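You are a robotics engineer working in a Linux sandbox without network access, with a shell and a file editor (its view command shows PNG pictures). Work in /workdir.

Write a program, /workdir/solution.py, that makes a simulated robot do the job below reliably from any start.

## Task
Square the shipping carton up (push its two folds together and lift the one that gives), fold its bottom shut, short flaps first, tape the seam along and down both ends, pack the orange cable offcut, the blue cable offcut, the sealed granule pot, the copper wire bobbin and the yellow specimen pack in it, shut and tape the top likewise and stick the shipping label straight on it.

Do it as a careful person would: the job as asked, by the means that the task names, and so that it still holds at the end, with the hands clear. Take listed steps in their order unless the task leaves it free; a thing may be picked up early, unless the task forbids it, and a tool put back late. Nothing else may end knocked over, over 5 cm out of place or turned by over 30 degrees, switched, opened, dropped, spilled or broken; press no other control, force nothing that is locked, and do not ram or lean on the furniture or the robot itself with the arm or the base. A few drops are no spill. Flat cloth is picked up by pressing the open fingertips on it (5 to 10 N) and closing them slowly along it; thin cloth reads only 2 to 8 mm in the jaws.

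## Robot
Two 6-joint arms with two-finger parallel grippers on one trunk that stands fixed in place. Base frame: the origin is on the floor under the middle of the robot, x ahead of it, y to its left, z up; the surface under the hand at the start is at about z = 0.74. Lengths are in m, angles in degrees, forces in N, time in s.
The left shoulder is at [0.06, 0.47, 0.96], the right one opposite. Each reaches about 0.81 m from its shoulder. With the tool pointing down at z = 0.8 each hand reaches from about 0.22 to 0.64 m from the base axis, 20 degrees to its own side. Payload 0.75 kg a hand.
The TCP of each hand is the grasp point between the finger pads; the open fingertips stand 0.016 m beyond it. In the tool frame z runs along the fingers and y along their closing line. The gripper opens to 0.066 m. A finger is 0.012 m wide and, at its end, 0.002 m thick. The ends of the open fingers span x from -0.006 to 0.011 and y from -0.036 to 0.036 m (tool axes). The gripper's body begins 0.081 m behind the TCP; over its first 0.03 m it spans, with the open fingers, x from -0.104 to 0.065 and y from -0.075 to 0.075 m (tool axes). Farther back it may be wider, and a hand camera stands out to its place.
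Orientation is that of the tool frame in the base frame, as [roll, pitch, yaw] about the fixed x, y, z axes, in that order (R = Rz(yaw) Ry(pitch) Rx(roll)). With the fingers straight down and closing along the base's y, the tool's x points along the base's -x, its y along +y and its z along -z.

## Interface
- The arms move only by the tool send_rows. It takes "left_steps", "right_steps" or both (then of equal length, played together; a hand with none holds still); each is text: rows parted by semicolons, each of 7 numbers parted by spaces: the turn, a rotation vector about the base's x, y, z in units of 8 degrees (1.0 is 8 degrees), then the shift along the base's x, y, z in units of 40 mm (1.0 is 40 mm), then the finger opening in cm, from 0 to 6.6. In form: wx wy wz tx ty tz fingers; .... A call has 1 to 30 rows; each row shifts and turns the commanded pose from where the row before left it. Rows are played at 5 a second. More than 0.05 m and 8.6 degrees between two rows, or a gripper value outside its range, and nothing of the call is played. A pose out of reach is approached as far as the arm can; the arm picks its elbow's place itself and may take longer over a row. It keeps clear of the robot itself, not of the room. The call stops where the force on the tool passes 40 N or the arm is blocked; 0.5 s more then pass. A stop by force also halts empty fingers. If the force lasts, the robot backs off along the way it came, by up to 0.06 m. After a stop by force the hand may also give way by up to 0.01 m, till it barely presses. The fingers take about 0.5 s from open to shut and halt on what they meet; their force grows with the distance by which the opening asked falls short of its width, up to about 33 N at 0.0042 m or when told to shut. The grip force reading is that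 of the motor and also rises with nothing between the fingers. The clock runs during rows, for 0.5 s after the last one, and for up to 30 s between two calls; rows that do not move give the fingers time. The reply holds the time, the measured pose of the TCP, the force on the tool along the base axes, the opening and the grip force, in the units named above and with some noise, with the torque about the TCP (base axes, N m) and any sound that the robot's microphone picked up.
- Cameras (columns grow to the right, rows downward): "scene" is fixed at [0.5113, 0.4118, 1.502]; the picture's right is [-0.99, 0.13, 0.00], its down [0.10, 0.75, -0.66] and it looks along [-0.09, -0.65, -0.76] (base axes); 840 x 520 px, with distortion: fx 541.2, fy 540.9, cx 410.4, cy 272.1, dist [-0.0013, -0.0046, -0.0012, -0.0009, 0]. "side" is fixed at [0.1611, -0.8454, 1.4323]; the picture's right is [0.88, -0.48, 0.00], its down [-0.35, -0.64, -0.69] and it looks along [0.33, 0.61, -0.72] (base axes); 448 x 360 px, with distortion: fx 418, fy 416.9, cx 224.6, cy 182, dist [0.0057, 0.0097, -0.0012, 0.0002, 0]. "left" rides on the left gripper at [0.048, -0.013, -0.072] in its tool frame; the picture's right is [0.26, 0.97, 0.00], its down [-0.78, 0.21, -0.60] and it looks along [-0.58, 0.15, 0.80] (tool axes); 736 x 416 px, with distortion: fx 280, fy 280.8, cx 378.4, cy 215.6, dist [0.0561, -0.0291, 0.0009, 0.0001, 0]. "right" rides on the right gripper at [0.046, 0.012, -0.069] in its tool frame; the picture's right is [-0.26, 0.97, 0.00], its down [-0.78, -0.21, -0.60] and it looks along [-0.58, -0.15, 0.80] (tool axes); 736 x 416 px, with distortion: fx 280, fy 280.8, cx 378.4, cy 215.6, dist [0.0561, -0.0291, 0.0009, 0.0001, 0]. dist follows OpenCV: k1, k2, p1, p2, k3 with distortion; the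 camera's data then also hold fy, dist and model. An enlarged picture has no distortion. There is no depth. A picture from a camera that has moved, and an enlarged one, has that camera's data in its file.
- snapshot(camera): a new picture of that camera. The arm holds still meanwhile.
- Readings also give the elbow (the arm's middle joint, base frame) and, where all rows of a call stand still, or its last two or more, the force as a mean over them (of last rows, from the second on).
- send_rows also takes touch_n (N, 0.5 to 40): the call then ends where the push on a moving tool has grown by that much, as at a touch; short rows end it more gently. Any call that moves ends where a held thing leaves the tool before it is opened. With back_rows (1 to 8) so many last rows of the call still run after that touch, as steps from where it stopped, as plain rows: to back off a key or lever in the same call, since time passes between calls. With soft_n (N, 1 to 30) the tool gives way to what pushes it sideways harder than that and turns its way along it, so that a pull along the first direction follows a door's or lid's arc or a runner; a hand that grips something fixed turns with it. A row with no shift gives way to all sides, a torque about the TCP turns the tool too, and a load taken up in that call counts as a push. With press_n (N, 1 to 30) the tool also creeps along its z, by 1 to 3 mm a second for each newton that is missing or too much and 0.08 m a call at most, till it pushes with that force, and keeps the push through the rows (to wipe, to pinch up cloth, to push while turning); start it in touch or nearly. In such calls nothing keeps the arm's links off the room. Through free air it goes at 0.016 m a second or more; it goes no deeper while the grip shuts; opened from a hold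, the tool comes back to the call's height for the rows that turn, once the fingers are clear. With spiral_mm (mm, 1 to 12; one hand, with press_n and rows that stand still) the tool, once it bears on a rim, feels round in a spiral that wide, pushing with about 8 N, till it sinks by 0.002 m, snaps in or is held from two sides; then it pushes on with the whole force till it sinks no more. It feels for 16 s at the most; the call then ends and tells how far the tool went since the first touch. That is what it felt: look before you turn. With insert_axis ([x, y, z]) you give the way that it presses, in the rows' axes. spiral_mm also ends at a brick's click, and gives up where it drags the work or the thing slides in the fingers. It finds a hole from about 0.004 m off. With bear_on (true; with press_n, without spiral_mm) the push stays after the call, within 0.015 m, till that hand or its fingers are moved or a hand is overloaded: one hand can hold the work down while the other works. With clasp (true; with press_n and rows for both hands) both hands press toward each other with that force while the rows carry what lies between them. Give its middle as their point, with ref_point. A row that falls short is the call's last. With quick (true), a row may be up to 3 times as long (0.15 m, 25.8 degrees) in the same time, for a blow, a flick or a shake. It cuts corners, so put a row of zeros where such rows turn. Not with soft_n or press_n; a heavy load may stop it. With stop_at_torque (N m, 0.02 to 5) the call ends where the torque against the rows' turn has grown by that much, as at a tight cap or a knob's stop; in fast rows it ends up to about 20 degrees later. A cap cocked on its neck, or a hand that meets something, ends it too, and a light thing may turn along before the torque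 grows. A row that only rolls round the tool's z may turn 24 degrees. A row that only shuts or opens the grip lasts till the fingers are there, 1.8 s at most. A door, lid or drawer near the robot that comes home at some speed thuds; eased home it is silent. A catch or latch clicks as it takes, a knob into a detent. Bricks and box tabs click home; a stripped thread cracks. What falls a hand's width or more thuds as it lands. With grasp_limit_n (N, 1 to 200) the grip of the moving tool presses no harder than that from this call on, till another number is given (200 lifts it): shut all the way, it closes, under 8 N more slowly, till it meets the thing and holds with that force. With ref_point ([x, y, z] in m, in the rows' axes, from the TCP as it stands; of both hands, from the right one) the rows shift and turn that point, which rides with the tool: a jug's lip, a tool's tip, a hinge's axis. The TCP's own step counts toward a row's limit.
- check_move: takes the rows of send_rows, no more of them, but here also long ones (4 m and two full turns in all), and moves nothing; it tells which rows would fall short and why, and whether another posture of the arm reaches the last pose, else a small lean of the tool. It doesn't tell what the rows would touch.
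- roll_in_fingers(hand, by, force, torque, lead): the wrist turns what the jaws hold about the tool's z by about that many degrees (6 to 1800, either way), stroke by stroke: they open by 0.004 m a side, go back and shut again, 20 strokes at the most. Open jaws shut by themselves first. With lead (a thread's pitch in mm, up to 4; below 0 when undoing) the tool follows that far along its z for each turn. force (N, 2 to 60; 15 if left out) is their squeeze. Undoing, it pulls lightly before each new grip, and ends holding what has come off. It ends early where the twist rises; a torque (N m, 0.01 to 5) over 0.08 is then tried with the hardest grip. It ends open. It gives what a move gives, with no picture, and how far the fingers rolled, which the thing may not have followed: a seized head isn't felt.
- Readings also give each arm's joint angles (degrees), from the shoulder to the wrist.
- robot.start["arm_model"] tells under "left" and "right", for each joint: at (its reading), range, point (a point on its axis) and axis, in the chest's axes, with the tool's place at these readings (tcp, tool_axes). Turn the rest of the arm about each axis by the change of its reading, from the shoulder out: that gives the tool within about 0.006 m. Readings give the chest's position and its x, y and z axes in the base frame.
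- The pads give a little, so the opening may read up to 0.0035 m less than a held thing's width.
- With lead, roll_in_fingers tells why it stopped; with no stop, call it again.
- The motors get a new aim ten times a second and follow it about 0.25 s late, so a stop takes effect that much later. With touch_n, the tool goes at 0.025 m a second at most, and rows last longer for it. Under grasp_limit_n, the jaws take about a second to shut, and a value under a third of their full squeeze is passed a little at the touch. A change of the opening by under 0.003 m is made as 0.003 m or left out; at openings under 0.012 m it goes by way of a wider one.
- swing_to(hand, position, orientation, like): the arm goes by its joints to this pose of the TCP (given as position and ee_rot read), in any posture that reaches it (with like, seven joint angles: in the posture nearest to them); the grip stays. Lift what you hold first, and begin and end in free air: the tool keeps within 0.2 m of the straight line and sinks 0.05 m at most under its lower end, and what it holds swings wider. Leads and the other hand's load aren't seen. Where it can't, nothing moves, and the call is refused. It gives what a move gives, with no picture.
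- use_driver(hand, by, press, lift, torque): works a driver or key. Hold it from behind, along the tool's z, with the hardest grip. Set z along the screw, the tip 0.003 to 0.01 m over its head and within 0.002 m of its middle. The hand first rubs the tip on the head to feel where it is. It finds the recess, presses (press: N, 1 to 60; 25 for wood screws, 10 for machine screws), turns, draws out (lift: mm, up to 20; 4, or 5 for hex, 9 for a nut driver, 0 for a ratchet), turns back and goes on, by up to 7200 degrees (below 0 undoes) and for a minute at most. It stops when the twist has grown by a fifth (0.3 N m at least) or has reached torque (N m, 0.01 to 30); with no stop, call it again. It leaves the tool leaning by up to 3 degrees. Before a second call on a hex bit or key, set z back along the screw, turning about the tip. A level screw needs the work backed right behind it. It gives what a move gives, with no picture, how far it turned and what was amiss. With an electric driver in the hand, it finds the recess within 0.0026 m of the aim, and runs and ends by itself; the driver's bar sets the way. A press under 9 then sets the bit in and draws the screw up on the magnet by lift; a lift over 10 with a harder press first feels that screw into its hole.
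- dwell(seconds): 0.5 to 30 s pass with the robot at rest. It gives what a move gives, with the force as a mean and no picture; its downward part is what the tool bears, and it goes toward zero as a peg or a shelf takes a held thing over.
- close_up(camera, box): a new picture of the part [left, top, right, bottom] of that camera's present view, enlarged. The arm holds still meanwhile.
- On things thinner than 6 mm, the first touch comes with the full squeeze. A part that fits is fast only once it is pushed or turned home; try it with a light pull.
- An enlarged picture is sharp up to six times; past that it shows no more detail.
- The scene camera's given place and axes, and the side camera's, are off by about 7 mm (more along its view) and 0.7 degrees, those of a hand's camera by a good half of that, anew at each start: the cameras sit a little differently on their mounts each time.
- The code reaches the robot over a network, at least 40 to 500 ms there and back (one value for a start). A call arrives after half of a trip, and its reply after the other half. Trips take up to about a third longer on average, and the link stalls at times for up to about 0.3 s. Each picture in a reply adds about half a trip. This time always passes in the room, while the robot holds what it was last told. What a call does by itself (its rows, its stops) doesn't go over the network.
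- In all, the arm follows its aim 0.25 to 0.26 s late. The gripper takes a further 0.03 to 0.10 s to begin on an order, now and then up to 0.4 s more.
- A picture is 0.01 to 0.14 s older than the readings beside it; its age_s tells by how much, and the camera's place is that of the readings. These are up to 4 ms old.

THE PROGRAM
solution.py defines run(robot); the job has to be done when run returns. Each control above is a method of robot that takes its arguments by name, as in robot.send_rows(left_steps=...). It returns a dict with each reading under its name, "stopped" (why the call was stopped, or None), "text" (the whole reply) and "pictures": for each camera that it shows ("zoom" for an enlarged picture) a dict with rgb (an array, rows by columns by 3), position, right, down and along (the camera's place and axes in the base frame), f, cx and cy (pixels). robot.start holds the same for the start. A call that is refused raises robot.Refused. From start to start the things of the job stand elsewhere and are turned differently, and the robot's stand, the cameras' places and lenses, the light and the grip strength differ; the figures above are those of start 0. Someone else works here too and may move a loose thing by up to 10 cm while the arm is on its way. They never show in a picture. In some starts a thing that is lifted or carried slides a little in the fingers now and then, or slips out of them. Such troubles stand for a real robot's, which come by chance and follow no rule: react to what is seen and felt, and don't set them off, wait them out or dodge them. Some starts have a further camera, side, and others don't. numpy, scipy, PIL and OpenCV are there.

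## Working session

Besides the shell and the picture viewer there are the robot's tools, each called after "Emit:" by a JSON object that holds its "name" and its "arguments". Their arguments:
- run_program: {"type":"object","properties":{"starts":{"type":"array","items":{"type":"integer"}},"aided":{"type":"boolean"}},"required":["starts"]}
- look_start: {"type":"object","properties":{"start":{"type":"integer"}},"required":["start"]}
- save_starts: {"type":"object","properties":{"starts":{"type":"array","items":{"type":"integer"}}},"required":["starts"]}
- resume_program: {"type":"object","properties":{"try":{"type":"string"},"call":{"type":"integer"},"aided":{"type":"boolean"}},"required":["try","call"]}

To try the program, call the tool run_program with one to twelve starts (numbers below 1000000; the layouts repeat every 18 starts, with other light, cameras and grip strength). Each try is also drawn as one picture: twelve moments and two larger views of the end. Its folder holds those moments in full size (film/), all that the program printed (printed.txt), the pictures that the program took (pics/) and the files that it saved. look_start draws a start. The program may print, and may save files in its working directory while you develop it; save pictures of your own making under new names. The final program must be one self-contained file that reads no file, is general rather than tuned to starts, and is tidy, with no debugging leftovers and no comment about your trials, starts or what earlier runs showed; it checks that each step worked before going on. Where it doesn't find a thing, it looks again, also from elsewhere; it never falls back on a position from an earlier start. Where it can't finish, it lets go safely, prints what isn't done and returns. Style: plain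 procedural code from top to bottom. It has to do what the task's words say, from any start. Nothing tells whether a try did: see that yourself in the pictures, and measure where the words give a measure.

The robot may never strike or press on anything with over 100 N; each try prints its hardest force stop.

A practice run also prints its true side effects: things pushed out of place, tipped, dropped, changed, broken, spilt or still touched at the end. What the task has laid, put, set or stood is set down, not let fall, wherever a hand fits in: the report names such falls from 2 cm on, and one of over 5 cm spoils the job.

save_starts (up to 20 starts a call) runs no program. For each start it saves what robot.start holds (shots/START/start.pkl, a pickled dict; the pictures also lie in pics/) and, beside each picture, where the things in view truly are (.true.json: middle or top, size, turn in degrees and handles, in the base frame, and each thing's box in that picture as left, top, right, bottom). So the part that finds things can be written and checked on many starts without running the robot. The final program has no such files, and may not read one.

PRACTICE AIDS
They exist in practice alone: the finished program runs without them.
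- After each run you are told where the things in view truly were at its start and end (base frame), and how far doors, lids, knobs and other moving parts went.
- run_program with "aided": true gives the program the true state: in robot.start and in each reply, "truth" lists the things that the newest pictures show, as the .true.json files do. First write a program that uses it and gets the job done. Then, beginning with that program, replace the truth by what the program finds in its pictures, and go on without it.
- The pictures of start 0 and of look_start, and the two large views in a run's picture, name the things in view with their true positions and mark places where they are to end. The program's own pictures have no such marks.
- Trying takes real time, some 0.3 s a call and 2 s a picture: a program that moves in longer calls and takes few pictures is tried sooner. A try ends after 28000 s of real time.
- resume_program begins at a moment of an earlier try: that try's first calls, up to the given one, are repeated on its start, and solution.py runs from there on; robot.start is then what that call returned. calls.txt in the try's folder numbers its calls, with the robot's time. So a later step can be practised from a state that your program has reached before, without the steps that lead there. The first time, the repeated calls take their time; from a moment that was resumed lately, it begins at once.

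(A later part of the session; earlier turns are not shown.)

View /tmp/m0.png

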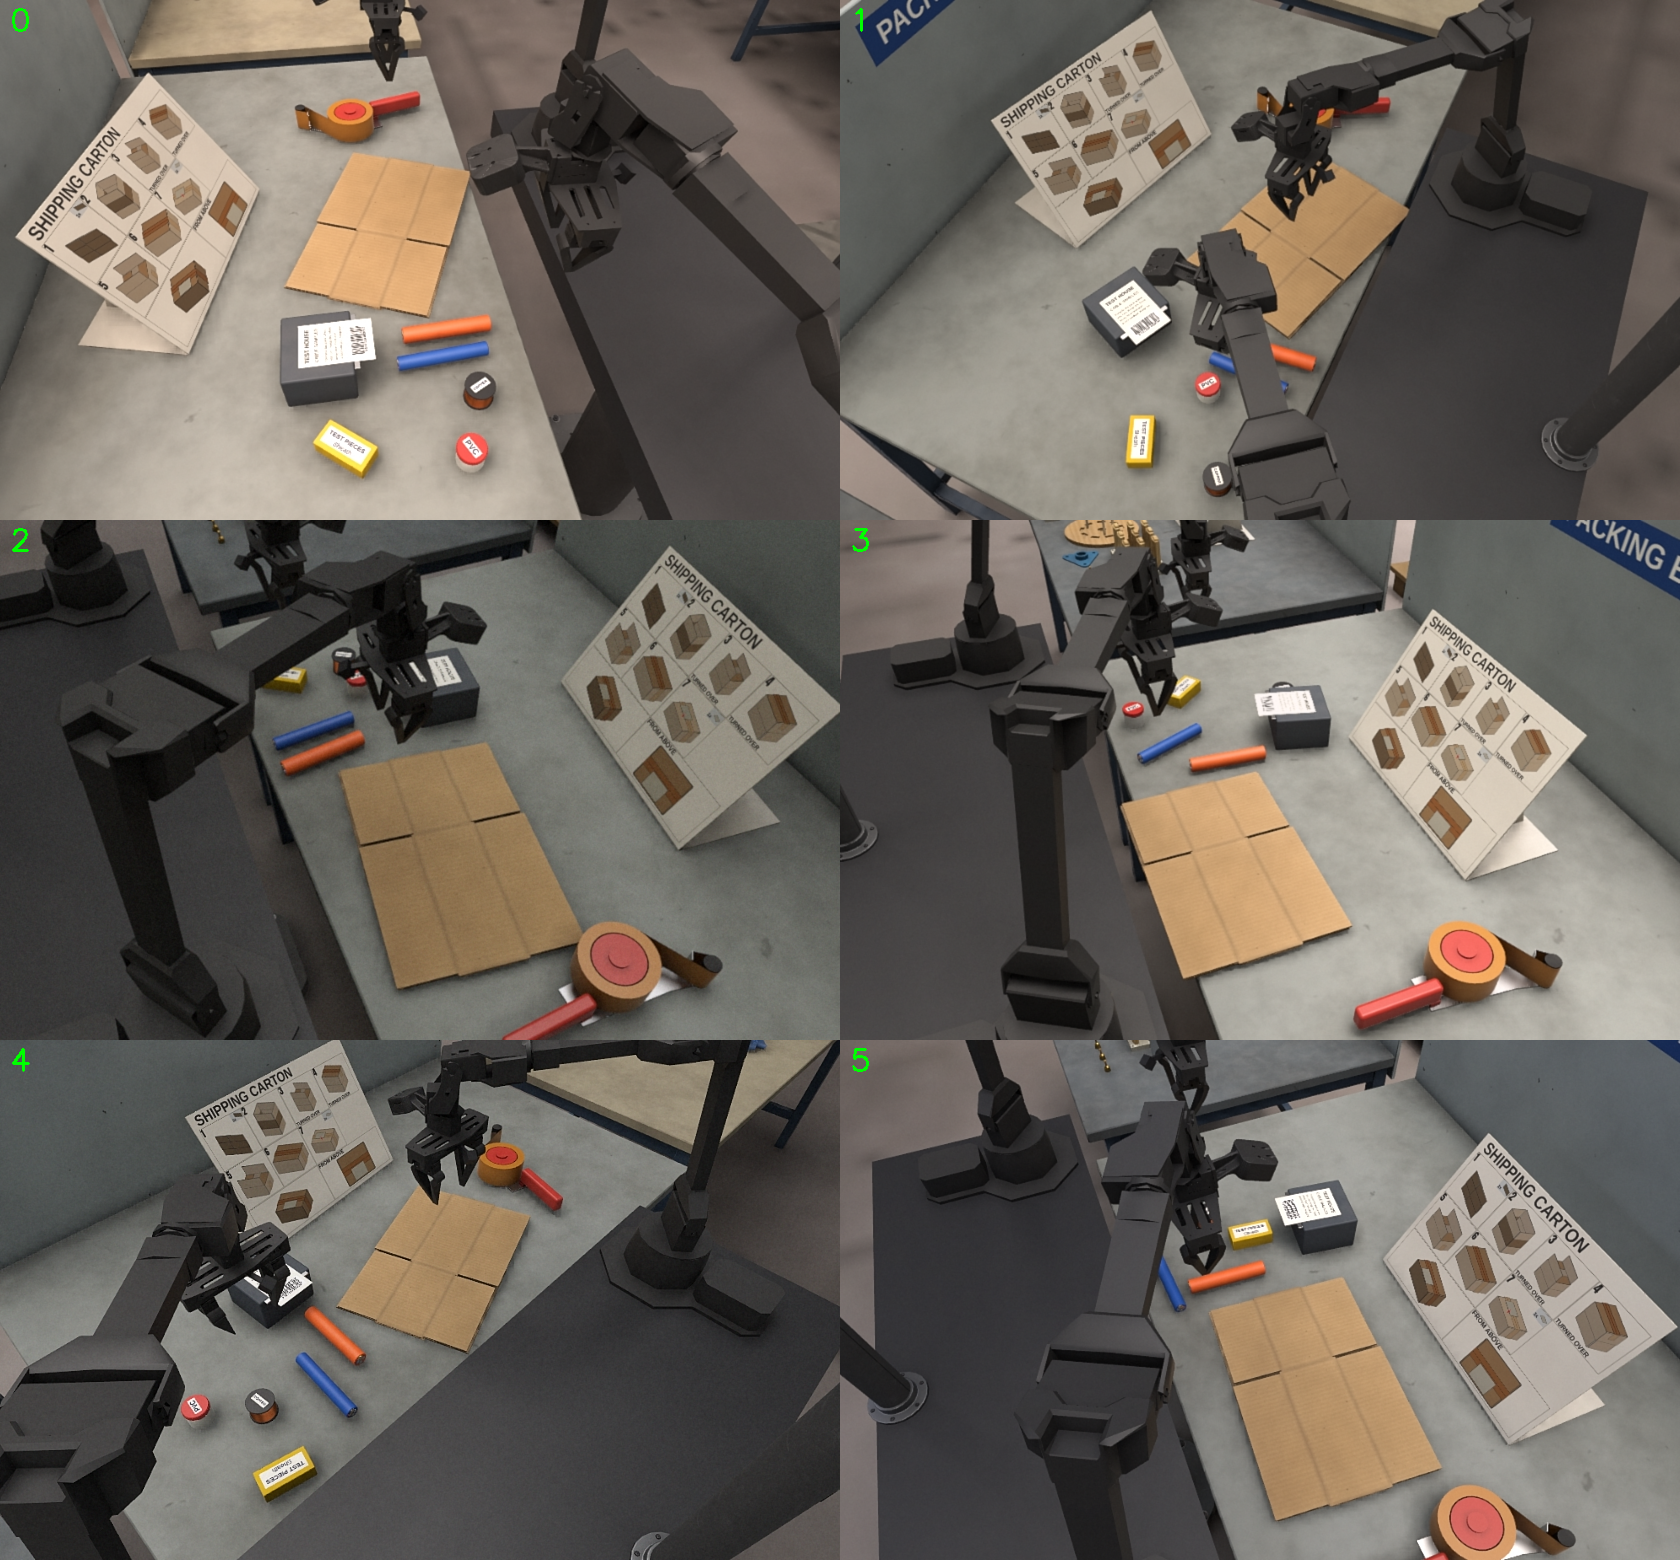

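View /tmp/m1.png

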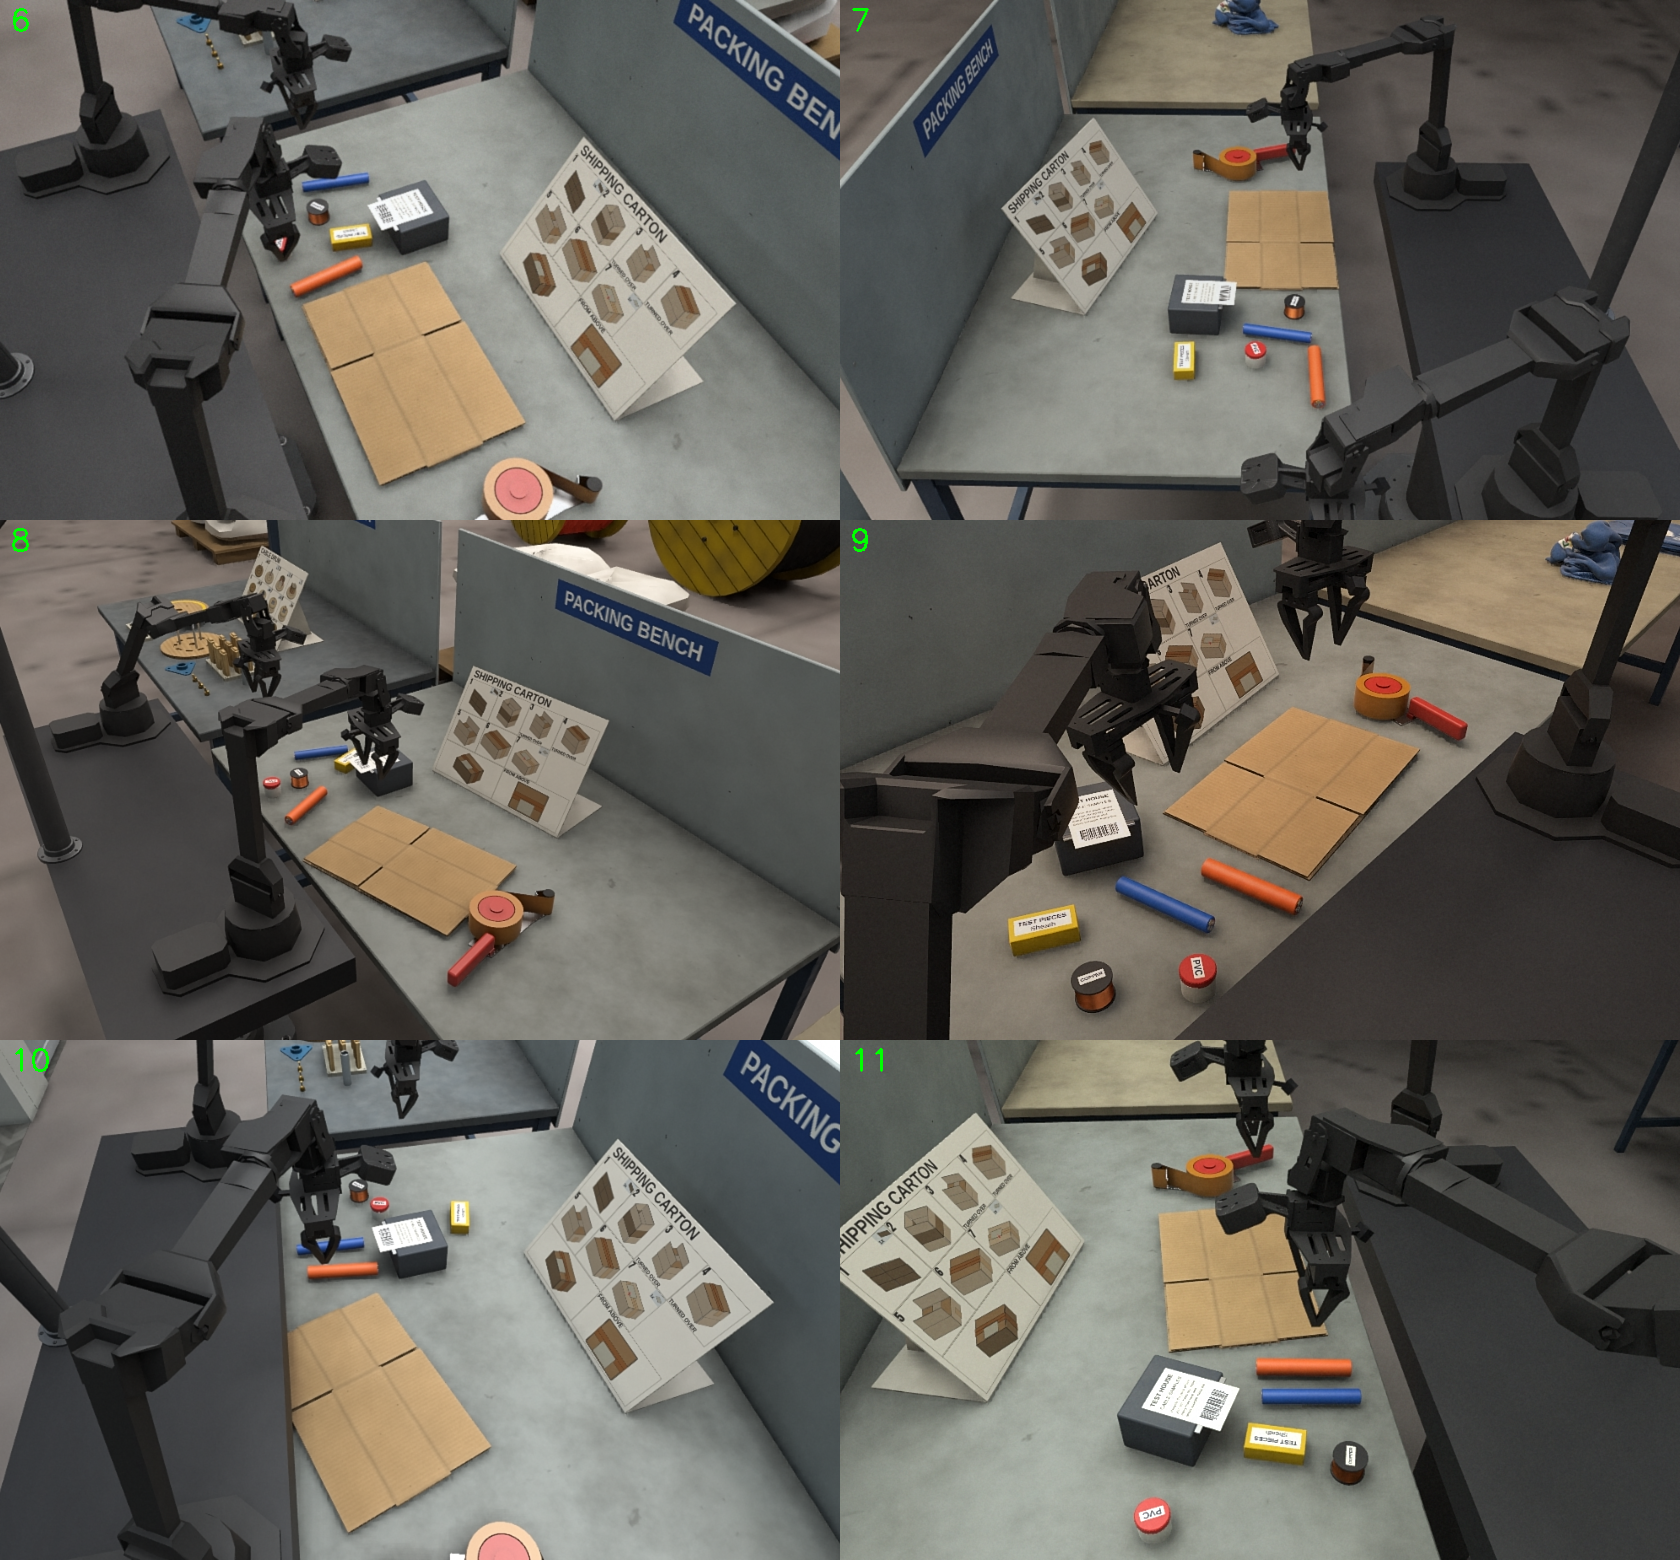

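View /tmp/m2.png

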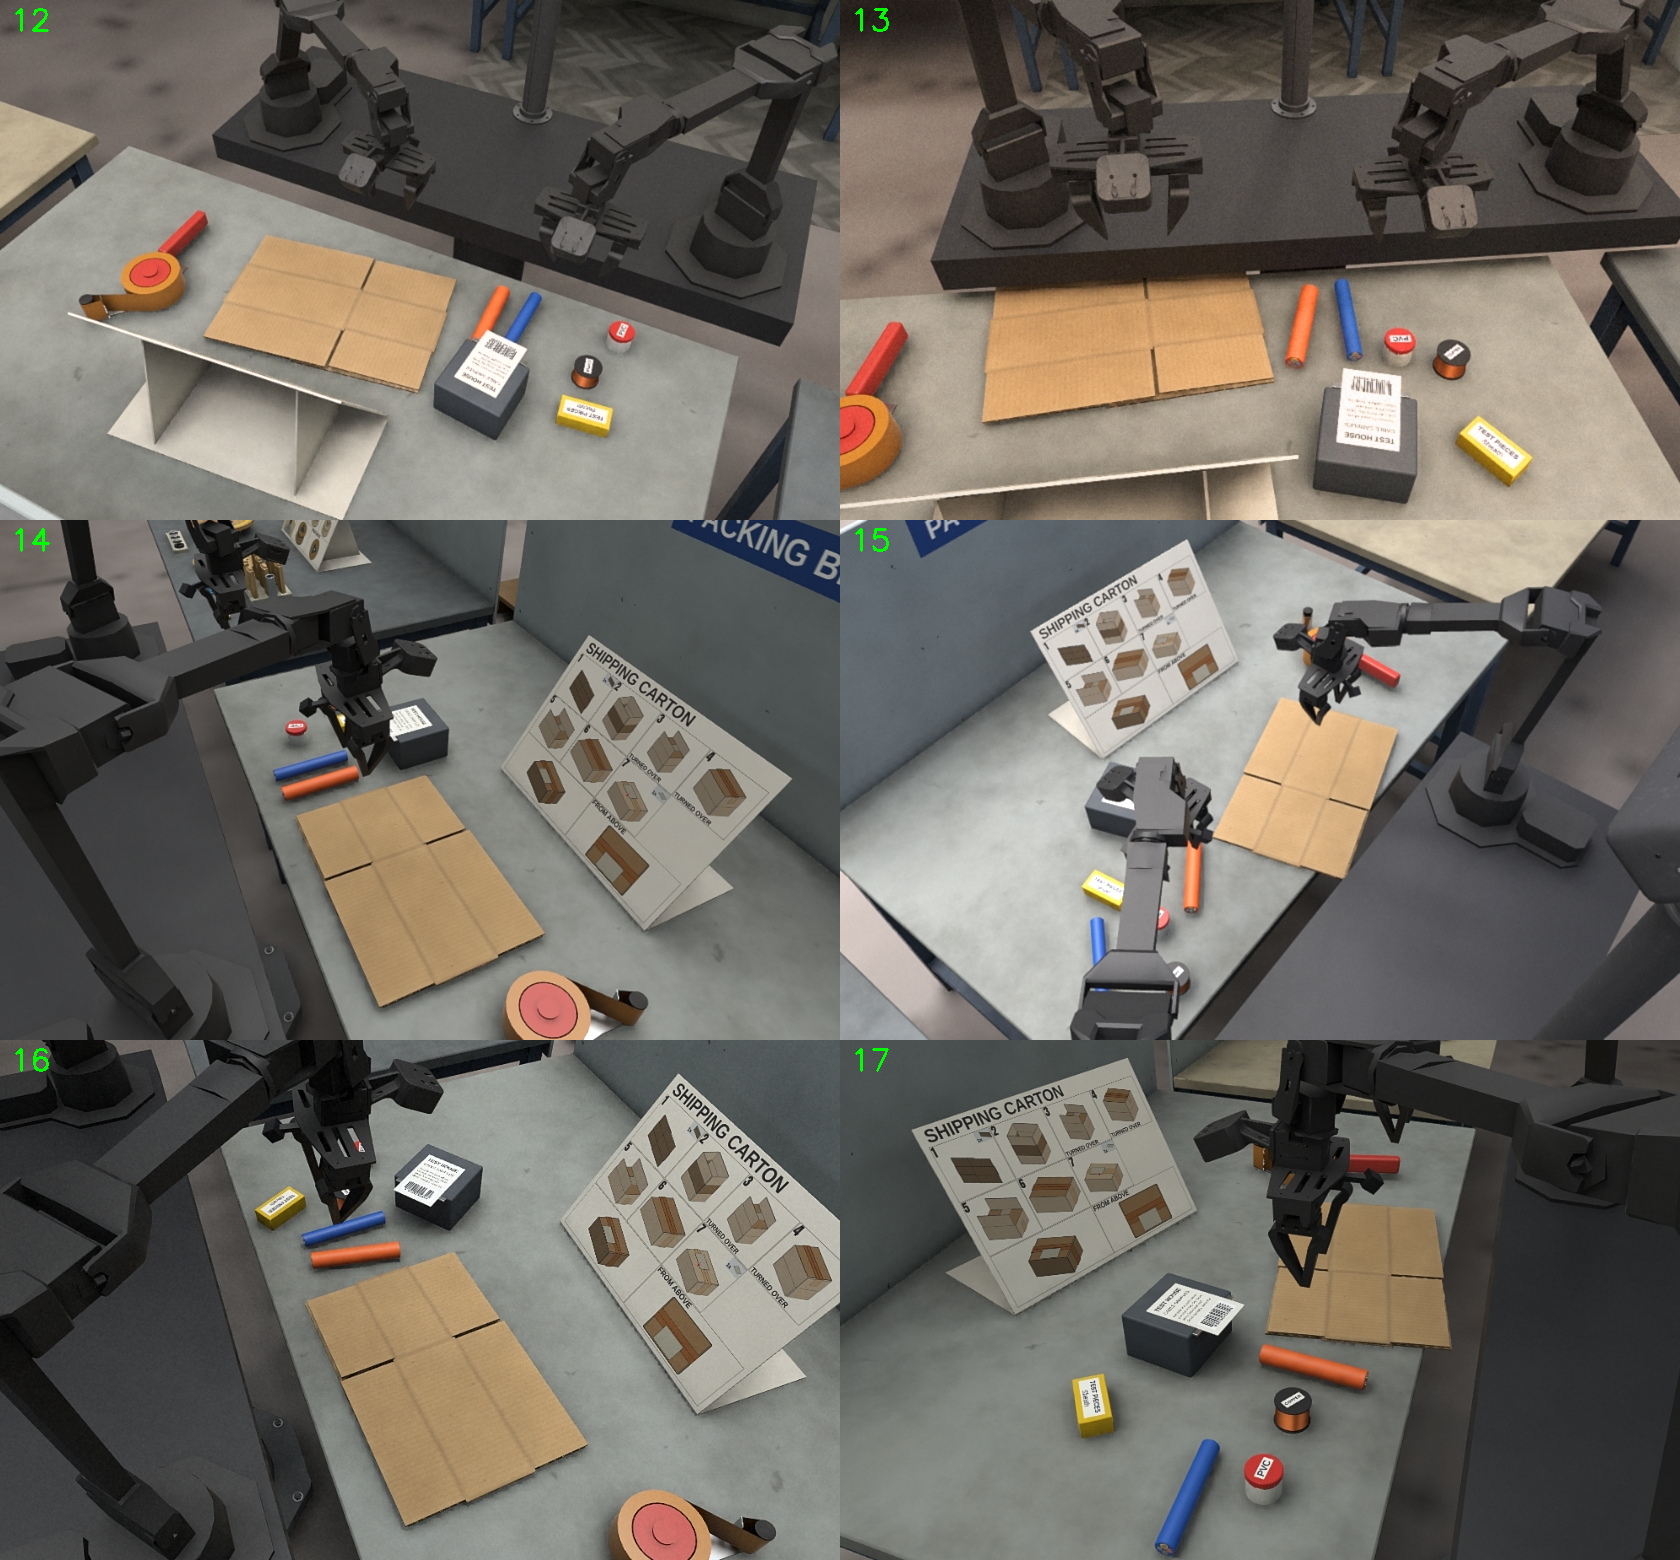

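```bash
cd /workdir; python3 -c "
import json,pickle,numpy as np,glob
for i in range(18):
    s=pickle.load(open(f'shots/{i}/start.pkl','rb'))
    T={}
    for f in glob.glob(f'shots/{i}/pics/*.true.json'):
        for t in json.load(open(f))['things']: T.setdefault(t['name'],t)
    print('==',i,'cam',s['pictures']['scene']['position'],s['pictures']['scene']['f'],'side',s['pictures'].get('side',{}).get('position'),'chest',s['chest position'],'sh',s['arm_model']['left']['point'][1],s['arm_model']['right']['point'][1])
    print('   L',s['left_position'],'R',s['right_position'])
    for n,t in T.items():
        if 'moves' in t and i>0: continue
        print('   ',n,t.get('centre',t.get('top')),t.get('size'),t.get('yaw'),t.get('pivot',''),t.get('axis',''))
"
```

```text
== 0 cam [0.5113 0.4118 1.502 ] 541.2 side [ 0.1611 -0.8454  1.4323] chest [0.0, -0.0001, 0.96] sh [0.06, 0.47, 0.0] [0.06, -0.47, 0.0]
   L [0.289, 0.03, 1.0727] R [0.432, -0.4185, 1.0646]
    shipping carton [0.481, -0.288, 0.742] [0.24, 0.101, 0.004] -113.0  
    orange cable offcut [0.377, -0.091, 0.754] [0.15, 0.03, 0.028] 2.0  
    shipping carton inside [0.44, -0.271, 0.828] [0.228, 0.158] -113.0  
    blue cable offcut [0.392, -0.041, 0.752] [0.15, 0.026, 0.024] 3.0  
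    sealed granule pot [0.384, 0.129, 0.76] [0.044, 0.044, 0.04] 117.0  
    copper wire bobbin [0.349, 0.033, 0.758] [0.048, 0.048, 0.036] -153.0  
    yellow specimen pack [0.56, 0.094, 0.754] [0.042, 0.084, 0.028] -129.0  
    shipping label [0.56, -0.05, 0.815] [0.076, 0.114, 0.0] -90.0  
    shipping carton back wall [0.415, -0.445, 0.752] None None [0.369, -0.555, 0.75] [-0.92, 0.39, 0.0]
    shipping carton right wall [0.402, -0.477, 0.745] None None [0.435, -0.399, 0.743] [-0.92, 0.39, 0.0]
    shipping carton back top flap [0.502, -0.481, 0.752] None None [0.462, -0.464, 0.752] [0.39, 0.92, 0.0]
    shipping carton back bottom flap [0.329, -0.409, 0.752] None None [0.369, -0.425, 0.752] [-0.39, -0.92, 0.0]
    shipping carton right top flap [0.485, -0.512, 0.745] None None [0.445, -0.495, 0.745] [-0.39, -0.92, 0.03]
    shipping carton right bottom flap [0.319, -0.442, 0.745] None None [0.359, -0.459, 0.745] [0.39, 0.92, -0.03]
    shipping carton left wall [0.495, -0.256, 0.749] None None [0.462, -0.334, 0.75] [-0.92, 0.39, 0.0]
    shipping carton front top flap [0.568, -0.325, 0.742] None None [0.528, -0.308, 0.742] [-0.39, -0.92, 0.0]
== 1 cam [0.0654 0.6022 1.9269] 722.1 side [0.9116 0.168  1.649 ] chest [-0.0003, 0.0, 0.9601] sh [0.06, 0.47, 0.0] [0.06, -0.47, 0.0]
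   L [0.3252, 0.1407, 1.0204] R [0.3324, -0.1235, 1.0278]
    shipping carton [0.389, -0.181, 0.742] [0.24, 0.101, 0.004] -105.0  
    orange cable offcut [0.298, 0.011, 0.754] [0.15, 0.03, 0.028] 7.0  
    shipping carton inside [0.346, -0.169, 0.828] [0.228, 0.158] -105.0  
    blue cable offcut [0.325, 0.07, 0.752] [0.15, 0.026, 0.024] 0.0  
    sealed granule pot [0.375, 0.131, 0.76] [0.044, 0.044, 0.04] -124.0  
    copper wire bobbin [0.285, 0.27, 0.758] [0.048, 0.048, 0.036] 134.0  
    yellow specimen pack [0.433, 0.266, 0.754] [0.042, 0.084, 0.028] -154.0  
    shipping label [0.55, 0.076, 0.815] [0.076, 0.114, 0.0] -113.0  
    label feeder [0.574, 0.066, 0.777] [0.12, 0.118, 0.075] -113.0  
== 2 cam [ 0.1607 -0.7926  1.5764] 650.8 side [1.1264 0.0844 1.5766] chest [0.0001, -0.0002, 0.9602] sh [0.06, 0.47, 0.0] [0.06, -0.47, 0.0]
   L [0.3456, 0.0781, 0.9853] R [0.3934, -0.2498, 1.0059]
    shipping carton [0.476, -0.221, 0.742] [0.24, 0.101, 0.004] -99.0  
    orange cable offcut [0.349, -0.041, 0.754] [0.15, 0.03, 0.028] 7.0  
    shipping carton inside [0.432, -0.214, 0.828] [0.228, 0.158] -99.0  
    blue cable offcut [0.353, 0.02, 0.752] [0.15, 0.026, 0.024] 5.0  
    sealed granule pot [0.468, 0.098, 0.76] [0.044, 0.044, 0.04] 3.0  
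    copper wire bobbin [0.467, 0.171, 0.758] [0.048, 0.048, 0.036] 147.0  
    yellow specimen pack [0.343, 0.176, 0.754] [0.042, 0.084, 0.028] 54.0  
    shipping label [0.567, 0.013, 0.815] [0.076, 0.114, 0.0] -97.0  
== 3 cam [ 0.1045 -0.9559  1.6562] 722.1 side [ 0.7357 -0.6297  1.4491] chest [-0.0002, 0.0001, 0.9601] sh [0.06, 0.47, 0.0] [0.06, -0.47, 0.0]
   L [0.4539, 0.3054, 0.986] R [0.2785, -0.0804, 1.0512]
    shipping carton [0.362, -0.08, 0.742] [0.24, 0.101, 0.004] -89.0  
    orange cable offcut [0.452, 0.087, 0.754] [0.15, 0.03, 0.028] 176.0  
    shipping carton inside [0.317, -0.08, 0.828] [0.228, 0.158] -89.0  
    blue cable offcut [0.359, 0.176, 0.752] [0.15, 0.026, 0.024] 23.0  
    sealed granule pot [0.311, 0.283, 0.76] [0.044, 0.044, 0.04] 16.0  
    copper wire bobbin [0.636, 0.252, 0.758] [0.048, 0.048, 0.036] 179.0  
    yellow specimen pack [0.434, 0.341, 0.754] [0.042, 0.084, 0.028] 131.0  
    shipping label [0.594, 0.145, 0.815] [0.076, 0.114, 0.0] -104.0  
    label feeder [0.619, 0.139, 0.777] [0.12, 0.118, 0.075] -104.0  
== 4 cam [-0.1117  0.3564  1.5641] 543.9 side [ 0.0934 -0.84    1.3999] chest [0.0001, -0.0001, 0.9601] sh [0.06, 0.47, 0.0] [0.06, -0.47, 0.0]
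   L [0.3802, 0.1736, 0.9828] R [0.3619, -0.2095, 0.9943]
    shipping carton [0.389, -0.189, 0.742] [0.24, 0.101, 0.004] -69.0  
    orange cable offcut [0.416, 0.021, 0.754] [0.15, 0.03, 0.028] 178.0  
    shipping carton inside [0.347, -0.205, 0.828] [0.228, 0.158] -69.0  
    blue cable offcut [0.347, 0.099, 0.752] [0.15, 0.026, 0.024] -3.0  
    sealed granule pot [0.447, 0.284, 0.76] [0.044, 0.044, 0.04] -5.0  
    copper wire bobbin [0.384, 0.203, 0.758] [0.048, 0.048, 0.036] -173.0  
    yellow specimen pack [0.263, 0.245, 0.754] [0.042, 0.084, 0.028] 167.0  
    shipping label [0.552, 0.039, 0.815] [0.076, 0.114, 0.0] -86.0  
    label feeder [0.578, 0.041, 0.777] [0.12, 0.118, 0.075] -86.0  
== 5 cam [ 0.1675 -0.5732  1.6316] 577.3 side [ 0.811  -0.3681  1.6313] chest [0.0, -0.0002, 0.9601] sh [0.06, 0.47, 0.0] [0.06, -0.47, 0.0]
   L [0.3553, 0.2217, 1.0692] R [0.278, -0.0806, 1.0577]
    shipping carton [0.432, -0.089, 0.742] [0.24, 0.101, 0.004] -94.0  
    orange cable offcut [0.364, 0.096, 0.754] [0.15, 0.03, 0.028] -3.0  
    shipping carton inside [0.388, -0.086, 0.828] [0.228, 0.158] -94.0  
    blue cable offcut [0.255, 0.135, 0.752] [0.15, 0.026, 0.024] -87.0  
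    sealed granule pot [0.334, 0.379, 0.76] [0.044, 0.044, 0.04] -25.0  
    copper wire bobbin [0.379, 0.257, 0.758] [0.048, 0.048, 0.036] -136.0  
    yellow specimen pack [0.446, 0.182, 0.754] [0.042, 0.084, 0.028] 84.0  
    shipping label [0.559, 0.157, 0.815] [0.076, 0.114, 0.0] -98.0  
    label feeder [0.585, 0.154, 0.777] [0.12, 0.118, 0.075] -98.0  
== 6 cam [ 0.167  -0.8366  1.8736] 714.8 side [ 1.0077 -0.2341  1.6104] chest [-0.0002, -0.0001, 0.96] sh [0.06, 0.47, 0.0] [0.06, -0.47, 0.0]
   L [0.4133, 0.248, 1.0055] R [0.2697, -0.1067, 1.074]
    shipping carton [0.44, -0.115, 0.742] [0.24, 0.101, 0.004] -90.0  
    orange cable offcut [0.373, 0.044, 0.754] [0.15, 0.03, 0.028] 6.0  
    shipping carton inside [0.395, -0.115, 0.828] [0.228, 0.158] -90.0  
    blue cable offcut [0.484, 0.292, 0.752] [0.15, 0.026, 0.024] 167.0  
    sealed granule pot [0.31, 0.147, 0.76] [0.044, 0.044, 0.04] -115.0  
    copper wire bobbin [0.416, 0.216, 0.758] [0.048, 0.048, 0.036] 125.0  
    yellow specimen pack [0.455, 0.121, 0.754] [0.042, 0.084, 0.028] -104.0  
    shipping label [0.56, 0.1, 0.815] [0.076, 0.114, 0.0] -90.0  
    label feeder [0.586, 0.1, 0.777] [0.12, 0.118, 0.075] -90.0  
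== 7 cam [0.4751 1.1247 1.8638] 722.1 side [ 0.1661 -0.8802  1.445 ] chest [-0.0, -0.0001, 0.9601] sh [0.06, 0.47, 0.0] [0.06, -0.47, 0.0]
   L [0.3874, 0.628, 1.0312] R [0.4039, -0.3084, 1.0191]
    shipping carton [0.439, -0.29, 0.742] [0.24, 0.101, 0.004] -89.0  
    orange cable offcut [0.369, 0.113, 0.754] [0.15, 0.03, 0.028] -89.0  
    shipping carton inside [0.395, -0.291, 0.828] [0.228, 0.158] -89.0  
    blue cable offcut [0.449, -0.012, 0.752] [0.15, 0.026, 0.024] -10.0  
    sealed granule pot [0.495, 0.064, 0.76] [0.044, 0.044, 0.04] 109.0  
    copper wire bobbin [0.409, -0.092, 0.758] [0.048, 0.048, 0.036] 73.0  
    yellow specimen pack [0.644, 0.076, 0.754] [0.042, 0.084, 0.028] 4.0  
    shipping label [0.599, -0.072, 0.815] [0.076, 0.114, 0.0] -92.0  
    spindle tube [0.55, 0.7, 0.788] [0.026, 0.026, 0.097] -90.0  
    drum stave [0.511, 0.783, 0.792] [0.016, 0.048, 0.091] 180.0  
== 8 cam [-0.2122 -1.4066  1.7907] 722.1 side [ 0.0929 -0.8503  1.3961] chest [0.0001, -0.0, 0.96] sh [0.06, 0.47, 0.0] [0.06, -0.47, 0.0]
   L [0.2894, 0.0207, 1.0716] R [0.3922, -0.3085, 1.0107]
    shipping carton [0.424, -0.264, 0.742] [0.24, 0.101, 0.004] -70.0  
    orange cable offcut [0.353, -0.02, 0.754] [0.15, 0.03, 0.028] 29.0  
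    shipping carton inside [0.382, -0.28, 0.828] [0.228, 0.158] -70.0  
    blue cable offcut [0.502, 0.194, 0.752] [0.15, 0.026, 0.024] 162.0  
    sealed granule pot [0.309, 0.091, 0.76] [0.044, 0.044, 0.04] 156.0  
    copper wire bobbin [0.39, 0.097, 0.758] [0.048, 0.048, 0.036] -88.0  
    yellow specimen pack [0.547, 0.108, 0.754] [0.042, 0.084, 0.028] -70.0  
    shipping label [0.556, -0.01, 0.815] [0.076, 0.114, 0.0] -91.0  
== 9 cam [-0.126   0.4028  1.4081] 671.2 side [ 0.0728 -0.9205  1.408 ] chest [0.0001, 0.0001, 0.96] sh [0.06, 0.47, 0.0] [0.06, -0.47, 0.0]
   L [0.3508, 0.0488, 1.0001] R [0.3377, -0.2468, 1.0672]
    shipping carton [0.42, -0.266, 0.742] [0.24, 0.101, 0.004] -82.0  
    orange cable offcut [0.316, -0.094, 0.754] [0.15, 0.03, 0.028] 11.0  
    shipping carton inside [0.376, -0.272, 0.828] [0.228, 0.158] -82.0  
    blue cable offcut [0.381, 0.009, 0.752] [0.15, 0.026, 0.024] -168.0  
    sealed granule pot [0.254, 0.07, 0.76] [0.044, 0.044, 0.04] 144.0  
    copper wire bobbin [0.339, 0.16, 0.758] [0.048, 0.048, 0.036] -112.0  
    yellow specimen pack [0.46, 0.145, 0.754] [0.042, 0.084, 0.028] -30.0  
    shipping label [0.531, -0.001, 0.815] [0.076, 0.114, 0.0] -116.0  
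    label feeder [0.555, -0.012, 0.777] [0.12, 0.118, 0.075] -116.0  
== 10 cam [ 0.3141 -0.6481  1.5975] 519.6 side [ 0.9328 -0.6849  1.8526] chest [-0.0001, -0.0001, 0.96] sh [0.06, 0.47, 0.0] [0.06, -0.47, 0.0]
   L [0.4754, 0.3651, 0.9803] R [0.2772, -0.085, 1.0489]
    orange cable offcut [0.301, 0.115, 0.754] [0.15, 0.03, 0.028] -6.0  
    shipping carton inside [0.237, -0.125, 0.828] [0.228, 0.158] -70.0  
    blue cable offcut [0.282, 0.196, 0.752] [0.15, 0.026, 0.024] -2.0  
    sealed granule pot [0.409, 0.287, 0.76] [0.044, 0.044, 0.04] -14.0  
    copper wire bobbin [0.368, 0.366, 0.758] [0.048, 0.048, 0.036] 136.0  
    yellow specimen pack [0.59, 0.231, 0.754] [0.042, 0.084, 0.028] 167.0  
    shipping label [0.436, 0.139, 0.815] [0.076, 0.114, 0.0] -85.0  
    label feeder [0.462, 0.142, 0.777] [0.12, 0.118, 0.075] -85.0  
== 11 cam [0.4699 0.5726 1.4389] 571.9 side [ 0.1366 -0.792   1.4386] chest [-0.0001, 0.0001, 0.9601] sh [0.06, 0.47, 0.0] [0.06, -0.47, 0.0]
   L [0.3477, 0.0645, 0.9969] R [0.3924, -0.2575, 1.0413]
    shipping carton [0.416, -0.225, 0.742] [0.24, 0.101, 0.004] -86.0  
    orange cable offcut [0.327, -0.038, 0.754] [0.15, 0.03, 0.028] 175.0  
    shipping carton inside [0.372, -0.228, 0.828] [0.228, 0.158] -86.0  
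    blue cable offcut [0.324, 0.02, 0.752] [0.15, 0.026, 0.024] -4.0  
    sealed granule pot [0.553, 0.209, 0.76] [0.044, 0.044, 0.04] 15.0  
    copper wire bobbin [0.291, 0.143, 0.758] [0.048, 0.048, 0.036] -104.0  
    yellow specimen pack [0.388, 0.102, 0.754] [0.042, 0.084, 0.028] 77.0  
    shipping label [0.502, 0.06, 0.815] [0.076, 0.114, 0.0] -113.0  
    label feeder [0.526, 0.05, 0.777] [0.12, 0.118, 0.075] -113.0  
== 12 cam [1.1473 0.3574 1.7814] 722.1 side [-0.0757 -1.0759  2.0752] chest [-0.0, 0.0001, 0.96] sh [0.06, 0.47, 0.0] [0.06, -0.47, 0.0]
   L [0.3907, 0.2629, 1.0279] R [0.3472, -0.0693, 0.9929]
    shipping carton [0.41, -0.072, 0.742] [0.24, 0.101, 0.004] -80.0  
    orange cable offcut [0.327, 0.117, 0.754] [0.15, 0.03, 0.028] 1.0  
    shipping carton inside [0.366, -0.079, 0.828] [0.228, 0.158] -80.0  
    blue cable offcut [0.312, 0.172, 0.752] [0.15, 0.026, 0.024] -3.0  
    sealed granule pot [0.27, 0.345, 0.76] [0.044, 0.044, 0.04] 177.0  
    copper wire bobbin [0.368, 0.313, 0.758] [0.048, 0.048, 0.036] 9.0  
    yellow specimen pack [0.452, 0.335, 0.754] [0.042, 0.084, 0.028] 7.0  
    shipping label [0.462, 0.169, 0.815] [0.076, 0.114, 0.0] -96.0  
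    label feeder [0.488, 0.167, 0.777] [0.12, 0.118, 0.075] -96.0  
== 13 cam [ 0.9554 -0.1885  1.5621] 683.1 side [-0.2074  0.349   1.5622] chest [0.0002, -0.0002, 0.9603] sh [0.06, 0.47, 0.0] [0.06, -0.47, 0.0]
   L [0.3505, 0.0481, 0.9939] R [0.3785, -0.2691, 1.0526]
    shipping carton [0.252, -0.233, 0.742] [0.24, 0.101, 0.004] -84.0  
    orange cable offcut [0.283, -0.049, 0.754] [0.15, 0.03, 0.028] 163.0  
    shipping carton inside [0.208, -0.237, 0.828] [0.228, 0.158] -84.0  
    blue cable offcut [0.274, 0.023, 0.752] [0.15, 0.026, 0.024] -3.0  
    sealed granule pot [0.345, 0.084, 0.76] [0.044, 0.044, 0.04] -93.0  
    copper wire bobbin [0.372, 0.156, 0.758] [0.048, 0.048, 0.036] 124.0  
    yellow specimen pack [0.521, 0.168, 0.754] [0.042, 0.084, 0.028] 126.0  
    shipping label [0.481, 0.005, 0.815] [0.076, 0.114, 0.0] -105.0  
    label feeder [0.506, -0.001, 0.777] [0.12, 0.118, 0.075] -105.0  
    leaflet [0.601, -0.331, 0.873] [0.42, 0.193, 0.265] -88.0  
== 14 cam [ 0.1918 -0.8312  1.4932] 559.1 side [ 0.9781 -0.6136  1.4929] chest [0.0001, -0.0001, 0.9601] sh [0.06, 0.47, 0.0] [0.06, -0.47, 0.0]
   L [0.2832, 0.0643, 1.0461] R [0.376, -0.2804, 1.0119]
    shipping carton [0.44, -0.215, 0.742] [0.24, 0.101, 0.004] -90.0  
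    orange cable offcut [0.375, -0.04, 0.754] [0.15, 0.03, 0.028] 0.0  
    shipping carton inside [0.395, -0.215, 0.828] [0.228, 0.158] -90.0  
    blue cable offcut [0.375, 0.02, 0.752] [0.15, 0.026, 0.024] 0.0  
    sealed granule pot [0.378, 0.122, 0.76] [0.044, 0.044, 0.04] 159.0  
    copper wire bobbin [0.504, 0.208, 0.758] [0.048, 0.048, 0.036] 161.0  
    yellow specimen pack [0.51, 0.115, 0.754] [0.042, 0.084, 0.028] -90.0  
    shipping label [0.56, 0.0, 0.815] [0.076, 0.114, 0.0] -90.0  
== 15 cam [-0.0932  0.4403  1.9121] 722.1 side [ 0.0332 -0.8889  1.9119] chest [0.0001, 0.0001, 0.9598] sh [0.06, 0.47, 0.0] [0.06, -0.47, 0.0]
   L [0.3491, 0.055, 1.0159] R [0.3562, -0.3611, 0.992]
    shipping carton [0.36, -0.29, 0.742] [0.24, 0.101, 0.004] -74.0  
    orange cable offcut [0.427, -0.047, 0.754] [0.15, 0.03, 0.028] 128.0  
    shipping carton inside [0.317, -0.302, 0.828] [0.228, 0.158] -74.0  
    blue cable offcut [0.447, 0.18, 0.752] [0.15, 0.026, 0.024] 139.0  
    sealed granule pot [0.41, 0.07, 0.76] [0.044, 0.044, 0.04] -81.0  
    copper wire bobbin [0.314, 0.13, 0.758] [0.048, 0.048, 0.036] 86.0  
    yellow specimen pack [0.528, 0.076, 0.754] [0.042, 0.084, 0.028] -81.0  
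    shipping label [0.604, -0.094, 0.815] [0.076, 0.114, 0.0] -70.0  
== 16 cam [ 0.2226 -0.7797  1.5561] 635.8 side [0.6106 0.4691 1.5796] chest [0.0001, 0.0001, 0.96] sh [0.06, 0.47, 0.0] [0.06, -0.47, 0.0]
   L [0.2862, 0.0481, 1.0698] R [0.3403, -0.2442, 1.0761]
    shipping carton [0.44, -0.218, 0.742] [0.24, 0.101, 0.004] -87.0  
    orange cable offcut [0.407, -0.047, 0.754] [0.15, 0.03, 0.028] -12.0  
    shipping carton inside [0.395, -0.22, 0.828] [0.228, 0.158] -87.0  
    blue cable offcut [0.409, 0.024, 0.752] [0.15, 0.026, 0.024] 2.0  
    sealed granule pot [0.503, 0.194, 0.76] [0.044, 0.044, 0.04] 69.0  
    copper wire bobbin [0.434, 0.096, 0.758] [0.048, 0.048, 0.036] -79.0  
    yellow specimen pack [0.318, 0.114, 0.754] [0.042, 0.084, 0.028] -62.0  
    shipping label [0.571, 0.021, 0.815] [0.076, 0.114, 0.0] -56.0  
== 17 cam [0.2275 0.7758 1.3844] 682.1 side [ 0.0685 -0.7348  1.3843] chest [0.0, -0.0001, 0.96] sh [0.06, 0.47, 0.0] [0.06, -0.47, 0.0]
   L [0.3702, 0.1951, 1.0123] R [0.3368, -0.1094, 1.0398]
    shipping carton [0.369, -0.126, 0.742] [0.24, 0.101, 0.004] -79.0  
    orange cable offcut [0.389, 0.077, 0.754] [0.15, 0.03, 0.028] -3.0  
    shipping carton inside [0.325, -0.135, 0.828] [0.228, 0.158] -79.0  
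    blue cable offcut [0.464, 0.33, 0.752] [0.15, 0.026, 0.024] 93.0  
    sealed granule pot [0.389, 0.289, 0.76] [0.044, 0.044, 0.04] -93.0  
    copper wire bobbin [0.39, 0.17, 0.758] [0.048, 0.048, 0.036] -122.0  
    yellow specimen pack [0.638, 0.244, 0.754] [0.042, 0.084, 0.028] -143.0  
    shipping label [0.56, 0.08, 0.815] [0.076, 0.114, 0.0] -98.0  
    label feeder [0.586, 0.077, 0.777] [0.12, 0.118, 0.075] -98.0  
```

```bash
cd /workdir; cat > solution.py <<'EOF'
import numpy as np, cv2, json
def run(robot):
    print(json.dumps(robot.start.get("truth"), default=str))
    print([m for m in dir(robot) if not m.startswith('_')])
    boxes=[[500,110,800,410],[500,110,650,260],[600,180,790,330],[540,270,700,410],[480,420,680,520],[370,160,470,260]]
    for i,b in enumerate(boxes):
        r=robot.close_up(camera="scene",box=b)
        print(r["text"], r["pictures"].keys())
        print({k:v for k,v in r["pictures"]["zoom"].items() if k!='rgb'}, r["pictures"]["zoom"]["rgb"].shape)
    r=robot.snapshot(camera="side")
    r=robot.send_rows(right_steps=";".join(["0 0 0 0.2 -1 0 6.6"]*8))
    print(r["text"], r["pictures"].keys())
    print(json.dumps(r.get("truth"), default=str))
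    r=robot.snapshot(camera="right")
    print(json.dumps(r.get("truth"), default=str))
EOF
```

```text
(no output)
```

Emit:
{"name": "run_program", "arguments": {"starts": [14], "aided": true}}

```text
start 14: the program ran to its end; ended at 4 s after 9 calls; force stops 0; side effects: none; picture: runs/002_start14/film.png
truly, at the start (base frame, m): shipping carton middle [0.44, -0.215, 0.742], turned -90.0 degrees; orange cable offcut middle [0.375, -0.04, 0.754], turned 0.0 degrees; shipping carton inside top [0.395, -0.215, 0.828], turned -90.0 degrees; blue cable offcut middle [0.375, 0.02, 0.752], turned 0.0 degrees; sealed granule pot middle [0.378, 0.122, 0.76], turned 159.0 degrees; copper wire bobbin middle [0.504, 0.208, 0.758], turned 161.0 degrees; yellow specimen pack middle [0.51, 0.115, 0.754], turned -90.0 degrees; shipping label middle [0.56, 0.0, 0.815], turned -90.0 degrees; shipping carton front bottom flap middle [0.346, -0.215, 0.742], turned to 0.0 degrees (shut 90.0, open 0.0); shipping carton left bottom flap middle [0.35, -0.18, 0.749], turned to 0.0 degrees (shut 90.0, open 0.0); shipping carton back bottom flap middle [0.346, -0.385, 0.752], turned to 0.0 degrees (shut 90.0, open 0.0); shipping carton left wall middle [0.44, -0.18, 0.749], turned to 2.0 degrees (shut 90.0, open 0.0); shipping carton back wall middle [0.44, -0.385, 0.752], turned to 178.0 degrees (shut 90.0, open 0.0); shipping carton right bottom flap middle [0.35, -0.42, 0.745], turned to -0.0 degrees (shut 90.0, open 0.0); shipping carton right wall middle [0.44, -0.42, 0.745], turned to 2.0 degrees (shut 90.0, open 0.0); shipping carton front top flap middle [0.534, -0.215, 0.742], turned to 0.0 degrees (shut 90.0, open 0.0)
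truly, at the end (base frame, m): shipping carton middle [0.44, -0.215, 0.742], turned -90.0 degrees; orange cable offcut middle [0.375, -0.04, 0.754], turned 0.0 degrees; shipping carton inside top [0.395, -0.215, 0.828], turned -90.0 degrees; blue cable offcut middle [0.375, 0.02, 0.752], turned 0.0 degrees; sealed granule pot middle [0.378, 0.122, 0.76], turned 159.0 degrees; copper wire bobbin middle [0.504, 0.208, 0.758], turned 161.0 degrees; yellow specimen pack middle [0.51, 0.115, 0.754], turned -90.0 degrees; shipping label middle [0.56, 0.0, 0.815], turned -90.0 degrees; red tape gun middle [0.459, -0.631, 0.769], turned 10.0 degrees; shipping carton right wall middle [0.44, -0.42, 0.745], turned to 2.0 degrees (shut 90.0, open 0.0); shipping carton right bottom flap middle [0.35, -0.42, 0.745], turned to -0.0 degrees (shut 90.0, open 0.0); shipping carton right top flap middle [0.53, -0.42, 0.745], turned to -0.0 degrees (shut 90.0, open 0.0); shipping carton back wall middle [0.44, -0.385, 0.752], turned to 178.0 degrees (shut 90.0, open 0.0); shipping carton back bottom flap middle [0.346, -0.385, 0.752], turned to 0.0 degrees (shut 90.0, open 0.0); shipping carton back top flap middle [0.534, -0.385, 0.752], turned to 0.0 degrees (shut 90.0, open 0.0); shipping carton left bottom flap middle [0.35, -0.18, 0.749], turned to 0.0 degrees (shut 90.0, open 0.0)
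truly, parts that move: shipping carton front bottom flap turns from 90 (shut) to 0 (open) degrees: 0 at the start, 0 to 0 on the way, 0 at the end; shipping carton left bottom flap turns from 90 (shut) to 0 (open) degrees: 0 at the start, 0 to 0 on the way, 0 at the end; shipping carton back bottom flap turns from 90 (shut) to 0 (open) degrees: 0 at the start, 0 to 0 on the way, 0 at the end; shipping carton left wall turns from 90 (shut) to 0 (open) degrees: 2 at the start, 2 to 2 on the way, 2 at the end; shipping carton back wall turns from 90 (shut) to 0 (open) degrees: 178 at the start, 178 to 178 on the way, 178 at the end; shipping carton right bottom flap turns from 90 (shut) to 0 (open) degrees: -0 at the start, -0 to -0 on the way, -0 at the end; shipping carton right wall turns from 90 (shut) to 0 (open) degrees: 2 at the start, 2 to 2 on the way, 2 at the end; shipping carton front top flap turns from 90 (shut) to 0 (open) degrees: 0 at the start, 0 to 0 on the way, 0 at the end
[0.395, -0.215, 0.828], "size": [0.228, 0.158], "yaw": -90.0}, {"name": "blue cable offcut", "centre": [0.375, 0.02, 0.752], "size": [0.15, 0.026, 0.024], "yaw": 0.0, "tilt": 0, "foot_top_z": [0.74, 0.764]}, {"name": "sealed granule pot", "centre": [0.378, 0.122, 0.76], "size": [0.044, 0.044, 0.04], "yaw": 159.0, "tilt": 0, "foot_top_z": [0.74, 0.78]}, {"name": "copper wire bobbin", "centre": [0.504, 0.208, 0.758], "size": [0.048, 0.048, 0.036], "yaw": 161.0, "tilt": 0, "foot_top_z": [0.74, 0.776]}, {"name": "yellow specimen pack", "centre": [0.51, 0.115, 0.754], "size": [0.042, 0.084, 0.028], "yaw": -90.0, "tilt": 0, "foot_top_z": [0.74, 0.768]}, {"name": "shipping label", "centre": [0.56, 0.0, 0.815], "size": [0.076, 0.114, 0.0], "yaw": -90.0, "tilt": 0, "foot_top_z": [0.814, 0.816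]}, {"name": "red tape gun", "centre": [0.459, -0.631, 0.769], "size": [0.307, 0.125, 0.058], "yaw": 10.0, "tilt": 0, "foot_top_z": [0.74, 0.798], "handles": [[0.37, -0.664, 0.769]]}, {"name": "shipping carton right wall", "centre": [0.44, -0.42, 0.745], "moves": "turns", "axis": [-1.0, 0.0, 0.0], "pivot": [0.44, -0.335, 0.743], "now": 2.0, "shut_open": [90.0, 0.0]}, {"name": "shipping carton right bottom flap", "centre": [0.35, -0.42, 0.745], "handles": [[0.315, -0.393, 0.744]], "moves": "turns", "axis": [0.0, 1.0, -0.03], "pivot": [0.393, -0.42, 0.745], "now": -0.0, "shut_open": [90.0, 0.0]}, {"name": "shipping carton right top flap", "centre": [0.53, -0.42, 0.745], "handles": [[0.565, -0.42, 0.745]], "moves": "turns", "axis": [0.0, -1.0, 0.03], "pivot": [0.487, -0.42, 0.745], "now": -0.0, "shut_open": [90.0, 0.0]}, {"name": "shipping carton back wall", "centre": [0.44, -0.385, 0.752], "moves": "turns", "axis": [-1.0, 0.0, 0.0], "pivot": [0.44, -0.505, 0.75], "now": 178.0, "shut_open": [90.0, 0.0]}, {"name": "shipping carton back bottom flap", "centre": [0.346, -0.385, 0.752], "handles": [[0.311, -0.424, 0.752]], "moves": "turns", "axis": [0.0, -1.0, 0.0], "pivot": [0.389, -0.385, 0.752], "now": 0.0, "shut_open": [90.0, 0.0]}, {"name": "shipping carton back top flap", "centre": [0.534, -0.385, 0.752], "handles": [[0.569, -0.385, 0.752]], "moves": "turns", "axis": [0.0, 1.0, 0.0], "pivot": [0.491, -0.385, 0.752], "now": 0.0, "shut_open": [90.0, 0.0]}, {"name": "shipping carton left bottom flap", "centre": [0.35, -0.18, 0.749], "handles": [[0.315, -0.207, 0.75]], "moves": "turns", "axis": [0.0, -1.0, 0.03], "pivot": [0.393, -0.18, 0.749], "now": 0.0, "shut_open": [90.0, 0.0]}]
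```

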